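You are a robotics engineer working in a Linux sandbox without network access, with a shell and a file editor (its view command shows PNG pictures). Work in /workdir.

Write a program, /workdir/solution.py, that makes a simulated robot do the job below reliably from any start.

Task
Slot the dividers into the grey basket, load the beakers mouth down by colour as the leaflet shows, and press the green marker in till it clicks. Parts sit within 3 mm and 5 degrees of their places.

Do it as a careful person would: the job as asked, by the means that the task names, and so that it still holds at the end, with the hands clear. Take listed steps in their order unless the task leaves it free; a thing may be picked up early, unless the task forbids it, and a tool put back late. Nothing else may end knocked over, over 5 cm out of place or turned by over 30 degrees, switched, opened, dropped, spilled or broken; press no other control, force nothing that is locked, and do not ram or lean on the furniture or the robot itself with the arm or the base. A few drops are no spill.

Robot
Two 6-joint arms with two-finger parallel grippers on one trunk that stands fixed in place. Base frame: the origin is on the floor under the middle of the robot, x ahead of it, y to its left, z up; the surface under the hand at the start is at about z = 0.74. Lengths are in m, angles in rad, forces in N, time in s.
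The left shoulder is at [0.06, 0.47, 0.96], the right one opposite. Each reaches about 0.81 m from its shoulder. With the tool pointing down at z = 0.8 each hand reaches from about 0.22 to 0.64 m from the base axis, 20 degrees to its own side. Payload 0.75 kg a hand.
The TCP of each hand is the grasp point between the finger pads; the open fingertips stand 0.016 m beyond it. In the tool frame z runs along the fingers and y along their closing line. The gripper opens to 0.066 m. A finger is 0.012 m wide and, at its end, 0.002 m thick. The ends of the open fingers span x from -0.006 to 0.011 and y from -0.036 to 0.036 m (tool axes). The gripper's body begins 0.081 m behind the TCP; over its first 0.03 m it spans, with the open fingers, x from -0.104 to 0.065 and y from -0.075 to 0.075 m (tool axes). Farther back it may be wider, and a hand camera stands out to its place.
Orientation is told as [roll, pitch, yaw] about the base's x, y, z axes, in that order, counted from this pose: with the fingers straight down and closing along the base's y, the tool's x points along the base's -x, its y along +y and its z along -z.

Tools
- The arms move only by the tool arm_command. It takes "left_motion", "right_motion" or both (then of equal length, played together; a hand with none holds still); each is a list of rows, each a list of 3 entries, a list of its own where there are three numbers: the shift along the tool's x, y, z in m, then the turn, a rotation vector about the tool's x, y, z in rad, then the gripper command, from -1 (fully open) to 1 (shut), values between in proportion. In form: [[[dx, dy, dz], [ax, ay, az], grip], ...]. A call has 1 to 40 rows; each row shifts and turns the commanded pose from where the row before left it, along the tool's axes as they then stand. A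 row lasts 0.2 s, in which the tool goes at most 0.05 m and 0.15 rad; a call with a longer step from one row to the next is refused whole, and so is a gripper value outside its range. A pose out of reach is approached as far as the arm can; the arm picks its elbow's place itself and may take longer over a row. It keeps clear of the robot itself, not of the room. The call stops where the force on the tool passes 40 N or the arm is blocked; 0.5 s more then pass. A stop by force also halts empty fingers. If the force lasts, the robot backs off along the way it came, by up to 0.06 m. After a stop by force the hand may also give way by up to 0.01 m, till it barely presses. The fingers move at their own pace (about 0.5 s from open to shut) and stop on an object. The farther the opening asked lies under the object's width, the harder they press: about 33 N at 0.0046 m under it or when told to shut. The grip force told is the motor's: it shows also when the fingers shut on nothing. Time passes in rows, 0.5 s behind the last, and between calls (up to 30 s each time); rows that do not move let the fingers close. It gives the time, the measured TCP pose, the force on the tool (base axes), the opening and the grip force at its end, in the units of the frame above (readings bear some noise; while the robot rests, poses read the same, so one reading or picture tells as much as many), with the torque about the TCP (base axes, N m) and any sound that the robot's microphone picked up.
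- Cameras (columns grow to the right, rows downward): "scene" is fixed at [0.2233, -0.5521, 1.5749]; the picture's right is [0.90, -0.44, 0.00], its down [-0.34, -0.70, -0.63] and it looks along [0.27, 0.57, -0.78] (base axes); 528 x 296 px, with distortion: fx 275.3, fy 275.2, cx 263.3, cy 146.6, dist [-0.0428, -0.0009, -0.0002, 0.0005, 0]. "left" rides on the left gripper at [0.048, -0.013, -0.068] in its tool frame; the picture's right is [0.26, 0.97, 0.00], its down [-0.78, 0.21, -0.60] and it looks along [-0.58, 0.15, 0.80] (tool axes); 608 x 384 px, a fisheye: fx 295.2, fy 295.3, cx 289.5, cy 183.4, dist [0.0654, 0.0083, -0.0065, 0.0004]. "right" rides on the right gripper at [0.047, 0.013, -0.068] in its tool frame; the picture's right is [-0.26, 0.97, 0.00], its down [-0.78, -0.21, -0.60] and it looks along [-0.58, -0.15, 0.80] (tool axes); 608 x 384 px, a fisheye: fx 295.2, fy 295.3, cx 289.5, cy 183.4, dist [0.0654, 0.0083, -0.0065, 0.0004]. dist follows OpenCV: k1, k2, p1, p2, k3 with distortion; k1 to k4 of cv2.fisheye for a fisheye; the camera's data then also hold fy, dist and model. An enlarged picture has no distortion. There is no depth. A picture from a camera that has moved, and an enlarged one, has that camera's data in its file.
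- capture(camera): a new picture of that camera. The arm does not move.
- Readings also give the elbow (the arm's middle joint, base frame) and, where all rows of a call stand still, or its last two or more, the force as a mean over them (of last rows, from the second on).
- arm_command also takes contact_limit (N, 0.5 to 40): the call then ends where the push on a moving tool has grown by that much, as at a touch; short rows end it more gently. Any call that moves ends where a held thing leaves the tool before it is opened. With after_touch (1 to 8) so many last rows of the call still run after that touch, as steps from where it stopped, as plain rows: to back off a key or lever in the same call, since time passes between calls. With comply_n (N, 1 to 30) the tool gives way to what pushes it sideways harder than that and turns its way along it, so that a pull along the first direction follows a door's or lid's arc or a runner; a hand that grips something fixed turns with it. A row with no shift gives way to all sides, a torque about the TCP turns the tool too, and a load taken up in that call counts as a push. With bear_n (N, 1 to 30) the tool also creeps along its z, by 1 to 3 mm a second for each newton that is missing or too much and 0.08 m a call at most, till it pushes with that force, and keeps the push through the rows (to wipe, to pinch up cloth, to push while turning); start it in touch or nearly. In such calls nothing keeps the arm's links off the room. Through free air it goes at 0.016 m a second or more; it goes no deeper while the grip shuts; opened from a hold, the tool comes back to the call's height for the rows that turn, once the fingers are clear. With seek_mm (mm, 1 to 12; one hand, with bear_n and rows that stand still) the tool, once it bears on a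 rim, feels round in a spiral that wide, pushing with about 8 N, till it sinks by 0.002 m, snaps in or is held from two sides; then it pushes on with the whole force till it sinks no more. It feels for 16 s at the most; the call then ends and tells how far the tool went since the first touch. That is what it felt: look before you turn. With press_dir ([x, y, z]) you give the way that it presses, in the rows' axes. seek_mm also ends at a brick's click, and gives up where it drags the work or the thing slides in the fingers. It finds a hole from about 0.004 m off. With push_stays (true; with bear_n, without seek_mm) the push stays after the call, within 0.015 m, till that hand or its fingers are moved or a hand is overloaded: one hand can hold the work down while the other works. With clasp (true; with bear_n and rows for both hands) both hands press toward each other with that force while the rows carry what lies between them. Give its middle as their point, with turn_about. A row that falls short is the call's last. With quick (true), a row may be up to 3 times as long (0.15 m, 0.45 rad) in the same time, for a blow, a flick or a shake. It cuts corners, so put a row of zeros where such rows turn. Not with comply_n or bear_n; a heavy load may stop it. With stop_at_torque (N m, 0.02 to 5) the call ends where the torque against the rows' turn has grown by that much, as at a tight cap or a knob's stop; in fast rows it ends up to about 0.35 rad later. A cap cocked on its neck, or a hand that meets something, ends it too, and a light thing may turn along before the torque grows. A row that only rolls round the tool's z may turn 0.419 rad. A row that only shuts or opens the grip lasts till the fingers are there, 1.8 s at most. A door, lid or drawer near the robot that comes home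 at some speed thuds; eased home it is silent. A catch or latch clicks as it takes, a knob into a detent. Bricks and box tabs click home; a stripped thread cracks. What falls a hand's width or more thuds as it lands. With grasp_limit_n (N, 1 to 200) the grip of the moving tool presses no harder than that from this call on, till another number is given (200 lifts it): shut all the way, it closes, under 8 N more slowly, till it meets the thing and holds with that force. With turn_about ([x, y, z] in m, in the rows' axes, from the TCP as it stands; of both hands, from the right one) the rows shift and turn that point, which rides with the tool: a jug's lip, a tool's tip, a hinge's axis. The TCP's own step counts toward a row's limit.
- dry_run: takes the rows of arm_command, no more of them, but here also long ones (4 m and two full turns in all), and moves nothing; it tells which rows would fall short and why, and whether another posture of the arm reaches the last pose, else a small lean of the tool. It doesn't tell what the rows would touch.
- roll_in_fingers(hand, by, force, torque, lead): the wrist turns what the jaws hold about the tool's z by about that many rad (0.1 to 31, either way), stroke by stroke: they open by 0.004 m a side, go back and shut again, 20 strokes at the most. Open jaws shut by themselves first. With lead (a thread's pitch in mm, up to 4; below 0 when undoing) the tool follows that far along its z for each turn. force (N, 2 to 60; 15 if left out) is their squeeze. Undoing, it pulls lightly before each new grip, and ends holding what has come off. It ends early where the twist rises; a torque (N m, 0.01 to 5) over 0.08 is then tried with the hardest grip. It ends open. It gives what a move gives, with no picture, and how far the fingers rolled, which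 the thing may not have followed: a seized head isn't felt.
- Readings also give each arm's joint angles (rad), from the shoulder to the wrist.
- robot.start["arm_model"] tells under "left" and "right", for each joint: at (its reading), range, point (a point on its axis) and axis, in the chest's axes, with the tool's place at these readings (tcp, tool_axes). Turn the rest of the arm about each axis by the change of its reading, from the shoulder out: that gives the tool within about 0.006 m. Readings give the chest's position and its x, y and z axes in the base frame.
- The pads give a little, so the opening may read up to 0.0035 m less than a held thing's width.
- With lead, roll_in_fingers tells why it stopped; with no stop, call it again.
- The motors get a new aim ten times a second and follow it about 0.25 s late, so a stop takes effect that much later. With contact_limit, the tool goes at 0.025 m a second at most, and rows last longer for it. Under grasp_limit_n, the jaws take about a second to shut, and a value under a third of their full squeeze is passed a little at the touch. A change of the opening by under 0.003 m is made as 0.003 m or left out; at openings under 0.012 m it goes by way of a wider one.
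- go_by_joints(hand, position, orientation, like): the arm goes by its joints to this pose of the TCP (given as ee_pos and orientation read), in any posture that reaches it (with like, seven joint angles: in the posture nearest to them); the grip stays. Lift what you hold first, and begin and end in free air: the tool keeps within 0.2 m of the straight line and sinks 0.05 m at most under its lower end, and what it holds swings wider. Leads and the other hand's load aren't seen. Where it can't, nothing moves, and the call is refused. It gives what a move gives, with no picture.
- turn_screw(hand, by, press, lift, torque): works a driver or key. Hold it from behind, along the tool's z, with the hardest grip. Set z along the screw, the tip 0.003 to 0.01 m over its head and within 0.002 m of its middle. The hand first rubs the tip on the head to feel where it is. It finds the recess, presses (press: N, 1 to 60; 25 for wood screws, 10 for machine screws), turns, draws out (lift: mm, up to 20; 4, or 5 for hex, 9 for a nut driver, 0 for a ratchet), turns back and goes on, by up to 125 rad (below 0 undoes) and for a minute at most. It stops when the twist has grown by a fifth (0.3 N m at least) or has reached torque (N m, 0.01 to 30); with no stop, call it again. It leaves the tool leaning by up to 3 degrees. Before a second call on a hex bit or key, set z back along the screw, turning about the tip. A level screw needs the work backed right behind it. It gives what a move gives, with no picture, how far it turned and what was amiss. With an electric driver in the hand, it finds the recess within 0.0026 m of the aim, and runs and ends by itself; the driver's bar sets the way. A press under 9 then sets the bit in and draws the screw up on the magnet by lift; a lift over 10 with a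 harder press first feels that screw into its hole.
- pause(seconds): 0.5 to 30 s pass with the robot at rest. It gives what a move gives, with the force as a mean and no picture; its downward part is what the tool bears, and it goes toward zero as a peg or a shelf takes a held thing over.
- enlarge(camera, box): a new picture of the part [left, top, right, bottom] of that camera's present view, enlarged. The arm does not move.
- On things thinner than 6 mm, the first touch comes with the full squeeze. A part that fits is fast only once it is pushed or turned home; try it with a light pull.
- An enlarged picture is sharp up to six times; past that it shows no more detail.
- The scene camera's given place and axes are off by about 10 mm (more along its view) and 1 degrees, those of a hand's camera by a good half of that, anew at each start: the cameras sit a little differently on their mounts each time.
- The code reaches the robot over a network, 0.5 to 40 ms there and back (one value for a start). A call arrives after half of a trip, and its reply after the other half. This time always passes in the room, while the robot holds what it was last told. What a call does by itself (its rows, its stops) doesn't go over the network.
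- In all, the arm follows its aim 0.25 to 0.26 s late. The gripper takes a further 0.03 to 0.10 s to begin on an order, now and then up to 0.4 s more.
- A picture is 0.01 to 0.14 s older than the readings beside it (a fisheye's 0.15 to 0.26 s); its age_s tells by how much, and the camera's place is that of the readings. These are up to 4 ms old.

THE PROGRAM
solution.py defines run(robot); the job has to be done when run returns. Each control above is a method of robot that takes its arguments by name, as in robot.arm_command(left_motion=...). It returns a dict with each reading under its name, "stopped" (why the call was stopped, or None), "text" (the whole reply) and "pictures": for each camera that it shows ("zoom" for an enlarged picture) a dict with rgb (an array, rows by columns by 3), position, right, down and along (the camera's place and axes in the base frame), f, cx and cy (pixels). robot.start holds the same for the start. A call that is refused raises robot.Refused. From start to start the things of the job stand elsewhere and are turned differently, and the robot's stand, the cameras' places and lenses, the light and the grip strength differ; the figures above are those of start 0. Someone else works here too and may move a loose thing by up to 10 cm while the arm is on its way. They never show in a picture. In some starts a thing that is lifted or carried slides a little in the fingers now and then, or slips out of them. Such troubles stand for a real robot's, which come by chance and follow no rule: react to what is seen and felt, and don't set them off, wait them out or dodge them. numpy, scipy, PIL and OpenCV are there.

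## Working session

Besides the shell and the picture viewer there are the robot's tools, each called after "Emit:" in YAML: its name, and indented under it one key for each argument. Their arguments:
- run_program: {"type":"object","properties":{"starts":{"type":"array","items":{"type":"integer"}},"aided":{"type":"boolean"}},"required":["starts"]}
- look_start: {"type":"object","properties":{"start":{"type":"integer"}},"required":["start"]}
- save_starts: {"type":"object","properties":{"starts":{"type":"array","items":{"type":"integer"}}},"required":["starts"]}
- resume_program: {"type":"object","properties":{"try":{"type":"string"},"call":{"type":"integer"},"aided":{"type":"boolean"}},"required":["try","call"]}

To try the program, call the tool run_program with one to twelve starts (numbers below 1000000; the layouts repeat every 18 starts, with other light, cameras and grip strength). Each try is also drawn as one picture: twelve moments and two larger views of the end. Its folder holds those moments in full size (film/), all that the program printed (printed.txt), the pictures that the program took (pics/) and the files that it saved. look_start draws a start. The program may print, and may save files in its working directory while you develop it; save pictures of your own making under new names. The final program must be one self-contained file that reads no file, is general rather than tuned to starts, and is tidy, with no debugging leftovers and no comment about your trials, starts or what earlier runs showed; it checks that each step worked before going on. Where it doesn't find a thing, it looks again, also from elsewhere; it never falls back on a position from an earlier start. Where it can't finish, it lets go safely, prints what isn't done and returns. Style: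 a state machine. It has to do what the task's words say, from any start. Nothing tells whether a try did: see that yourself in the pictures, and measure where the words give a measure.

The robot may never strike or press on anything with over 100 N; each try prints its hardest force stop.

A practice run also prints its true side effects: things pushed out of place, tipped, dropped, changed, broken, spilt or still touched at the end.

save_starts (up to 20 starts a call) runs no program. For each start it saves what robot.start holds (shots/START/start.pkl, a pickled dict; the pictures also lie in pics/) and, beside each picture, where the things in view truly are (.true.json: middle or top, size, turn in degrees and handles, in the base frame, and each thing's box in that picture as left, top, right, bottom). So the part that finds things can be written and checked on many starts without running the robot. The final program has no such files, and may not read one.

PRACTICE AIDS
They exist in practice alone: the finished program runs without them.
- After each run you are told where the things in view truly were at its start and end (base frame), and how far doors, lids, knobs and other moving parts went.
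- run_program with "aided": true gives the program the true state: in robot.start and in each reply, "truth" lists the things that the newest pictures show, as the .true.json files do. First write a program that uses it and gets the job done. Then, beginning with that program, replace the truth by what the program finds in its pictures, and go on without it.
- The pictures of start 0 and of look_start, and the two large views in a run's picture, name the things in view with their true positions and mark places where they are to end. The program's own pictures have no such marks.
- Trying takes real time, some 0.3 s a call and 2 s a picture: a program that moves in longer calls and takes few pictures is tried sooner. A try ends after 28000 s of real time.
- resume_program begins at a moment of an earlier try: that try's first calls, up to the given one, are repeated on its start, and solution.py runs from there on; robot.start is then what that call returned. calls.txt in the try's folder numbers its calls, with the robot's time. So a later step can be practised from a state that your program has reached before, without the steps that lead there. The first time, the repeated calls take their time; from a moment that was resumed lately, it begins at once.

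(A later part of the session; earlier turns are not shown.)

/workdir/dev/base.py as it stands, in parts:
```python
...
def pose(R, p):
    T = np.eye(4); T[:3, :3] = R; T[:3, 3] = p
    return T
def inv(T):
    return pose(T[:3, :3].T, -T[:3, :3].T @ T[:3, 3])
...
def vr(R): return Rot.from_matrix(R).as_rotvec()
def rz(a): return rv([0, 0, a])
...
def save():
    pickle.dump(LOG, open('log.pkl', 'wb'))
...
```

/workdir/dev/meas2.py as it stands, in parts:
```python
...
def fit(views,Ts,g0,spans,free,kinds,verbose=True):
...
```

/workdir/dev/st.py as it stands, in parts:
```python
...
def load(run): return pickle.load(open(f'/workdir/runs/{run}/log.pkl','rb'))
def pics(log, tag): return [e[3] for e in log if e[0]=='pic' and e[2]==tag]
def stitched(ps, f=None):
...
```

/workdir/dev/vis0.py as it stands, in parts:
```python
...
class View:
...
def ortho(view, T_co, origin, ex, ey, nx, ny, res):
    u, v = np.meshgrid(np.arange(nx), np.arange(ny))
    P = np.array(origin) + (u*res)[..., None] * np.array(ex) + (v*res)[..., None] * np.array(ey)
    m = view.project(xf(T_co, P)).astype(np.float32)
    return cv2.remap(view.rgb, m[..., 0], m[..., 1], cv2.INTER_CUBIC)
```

View /tmp/a.png

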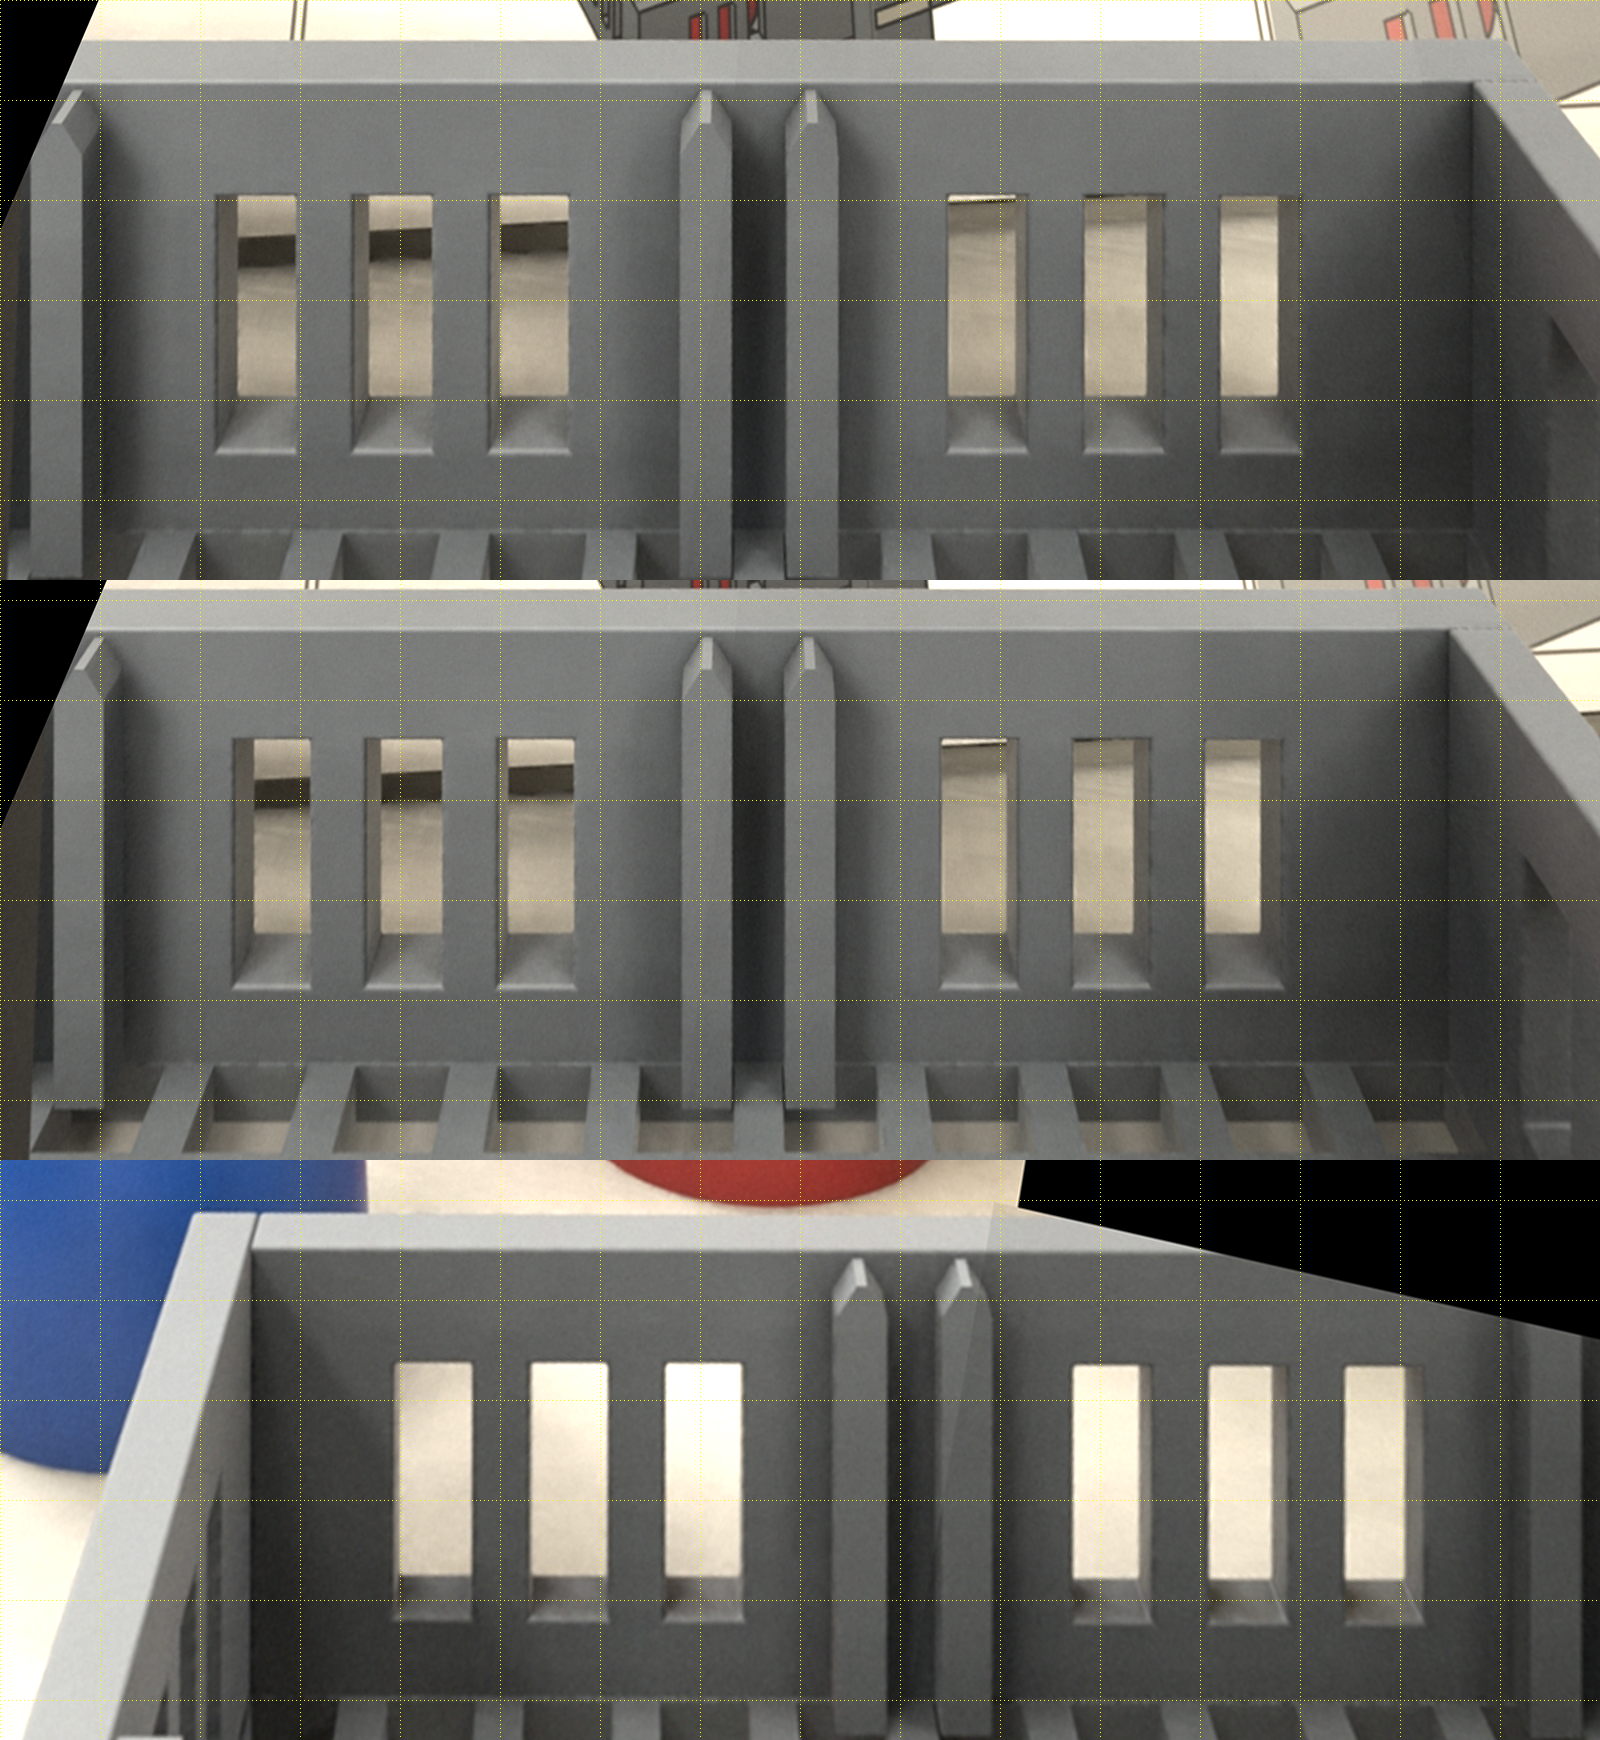

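```bash
cd /workdir; cat > dev/meas4.py <<'EOF'
import sys; sys.path.insert(0,'/workdir/dev')
from meas2 import *
V,T,g=pickle.load(open('/tmp/m3.pkl','rb'))
g=np.array([.1175,.110,.007,.052,.006,.01467,.01367,.0048,.0043])
for t in T: t[:3,3]*=14.67/14.32
T,g=fit(V,T,g,[2.5,1.5,1],[],[1],False)
T,g=fit(V,T,g,[1,0.8],[6,7,8],[1])
print((T[0]-T[1])*1e3,(T[4]-T[6])*1e3,sep='\n')
pickle.dump((V,T,g),open('/tmp/m4.pkl','wb'))
o=np.hstack([ortho(V[i],T[i],[0.12,-0.12,g[4]],[-1,0,0],[0,1,0],960,960,0.00025) for i in (3,6)])
o=np.clip(o*1.4,0,255).astype(np.uint8).copy()
o[::40,::8]=(255,255,0); o[::8,::40]=(255,255,0); o[480,::2]=(255,0,0); o[::2,480::960]=(255,0,0)
Image.fromarray(o).save('/tmp/a.png')
EOF
time python3 dev/meas4.py
```

```text
1 [117.5  110.     7.    52.     6.    14.67  13.68   4.77   4.36] med 0.0785430871808065 2415
0.8 [117.5  110.     7.    52.     6.    14.67  13.68   4.77   4.36] med 0.07891968923290603 2416
[[ 0.29 -1.62  2.8  -0.44]
 [ 0.17 -0.17  0.29 -0.23]
 [-3.25 -0.13  0.28 -0.27]
 [ 0.    0.    0.    0.  ]]
[[ 0.04 -0.26  1.43 -0.26]
 [ 0.62 -0.17  0.37 -0.3 ]
 [-1.37  0.19  0.26 -0.07]
 [ 0.    0.    0.    0.  ]]
real	0m3.518s
user	0m5.050s
sys	0m0.179s
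```

View /tmp/a.png

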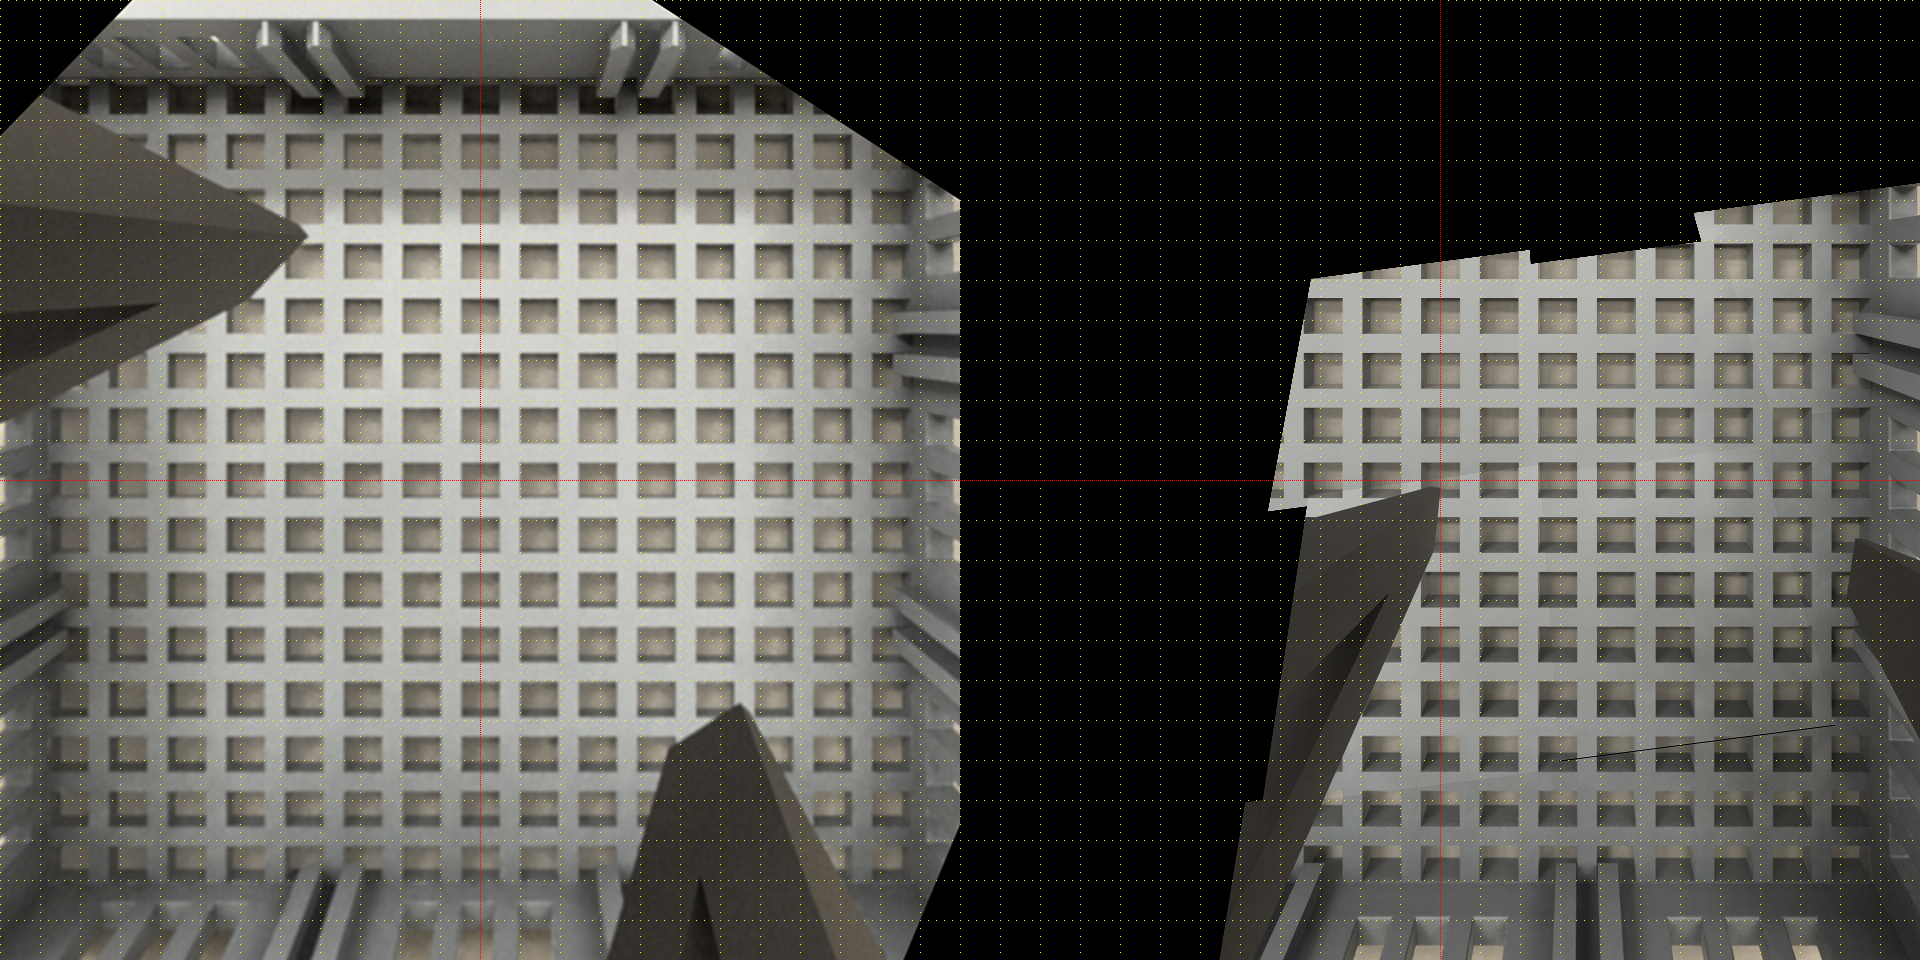

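```bash
cd /workdir; cat > dev/meas5.py <<'EOF'
import sys; sys.path.insert(0,'/workdir/dev')
from meas2 import *
V,T,g=pickle.load(open('/tmp/m4.pkl','rb'))
g=np.array([.1175,.110,.007,.052,.006,.01507,.01407,.0049,.0045])
for t in T:
    c=xf(t,np.array([0,0,.006])); t[:3,3]+=c*0.0275
T,g=fit(V,T,g,[2,1.5],[],[1],False)
T,g=fit(V,T,g,[3,2,1.2,1,0.8],[1,2,4,5,6,7,8],[0,1])
pickle.dump((V,T,g),open('/tmp/m5.pkl','wb'))
res=0.0001; a,b,t=g[:3]
o1=ortho(V[6],T[6],[0.04-0.0,b-t,0.056],[-1,0,0],[0,0,-1],1600,540,res)
o3=ortho(V[7],T[7],[a-t,-0.11,0.056],[0,1,0],[0,0,-1],1600,540,res)
# dividers
log=load('005_start13')
v=View(stitched(pics(log,'rack2')))
out=[]
for L,c,uv in ((0.204,[0.554,0.502,0.746],[(263,356),(1172,391),(1226,500),(199,460)]),(0.219,[0.502,0.501,0.746],None)):
    if uv is not None:
        T0=inv(v.T)@pose(rz(np.radians(91)),c)
        X=[[L/2,-.002,.003],[-L/2,-.002,.003],[-L/2,-.002,.041],[L/2,-.002,.041]]
        Td,r=pnp(v,X,uv,T0); print(r,(inv(T0)@Td)[:3,3]*1e3,np.degrees(vr((inv(T0)@Td)[:3,:3])))
        out.append(ortho(v,Td,[0.115,-.002,.05],[-1,0,0],[0,0,-1],1600,380,0.000144))
    else:
        out.append(ortho(v,Td,[0.115,.050,.05],[-1,0,0],[0,0,-1],1600,380,0.000144))
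o=np.clip(np.vstack([o1,o3])*1.5,0,255).astype(np.uint8).copy(); o[::100,::4]=(255,255,0); o[::4,::100]=(255,255,0)
out[1]=np.clip(out[1]*2.,0,255).astype(np.uint8)
Image.fromarray(np.vstack([o]+out)).save('/tmp/a.png')
EOF
time python3 dev/meas5.py
```

```text
3 [117.5  109.94   6.94  52.     6.22  15.02  14.     4.88   4.46] med 0.10675072599708238 3372
2 [117.5  109.92   6.93  52.     6.25  15.01  14.     4.89   4.46] med 0.10053003486293224 3342
1.2 [117.5  109.9    6.94  52.     6.27  15.01  14.     4.89   4.46] med 0.09310881136570133 3323
1 [117.5  109.89   6.95  52.     6.29  15.01  14.     4.89   4.46] med 0.08897134874450251 3323
0.8 [117.5  109.87   6.97  52.     6.3   15.    13.99   4.89   4.45] med 0.09074317924301678 3322
[-1.57  0.57  1.6   0.86 -1.14 -0.77  1.11 -0.51] [-1.42 -9.9  -6.17] [-2.79 -2.11  3.37]
real	0m8.052s
user	0m12.323s
sys	0m0.224s
```

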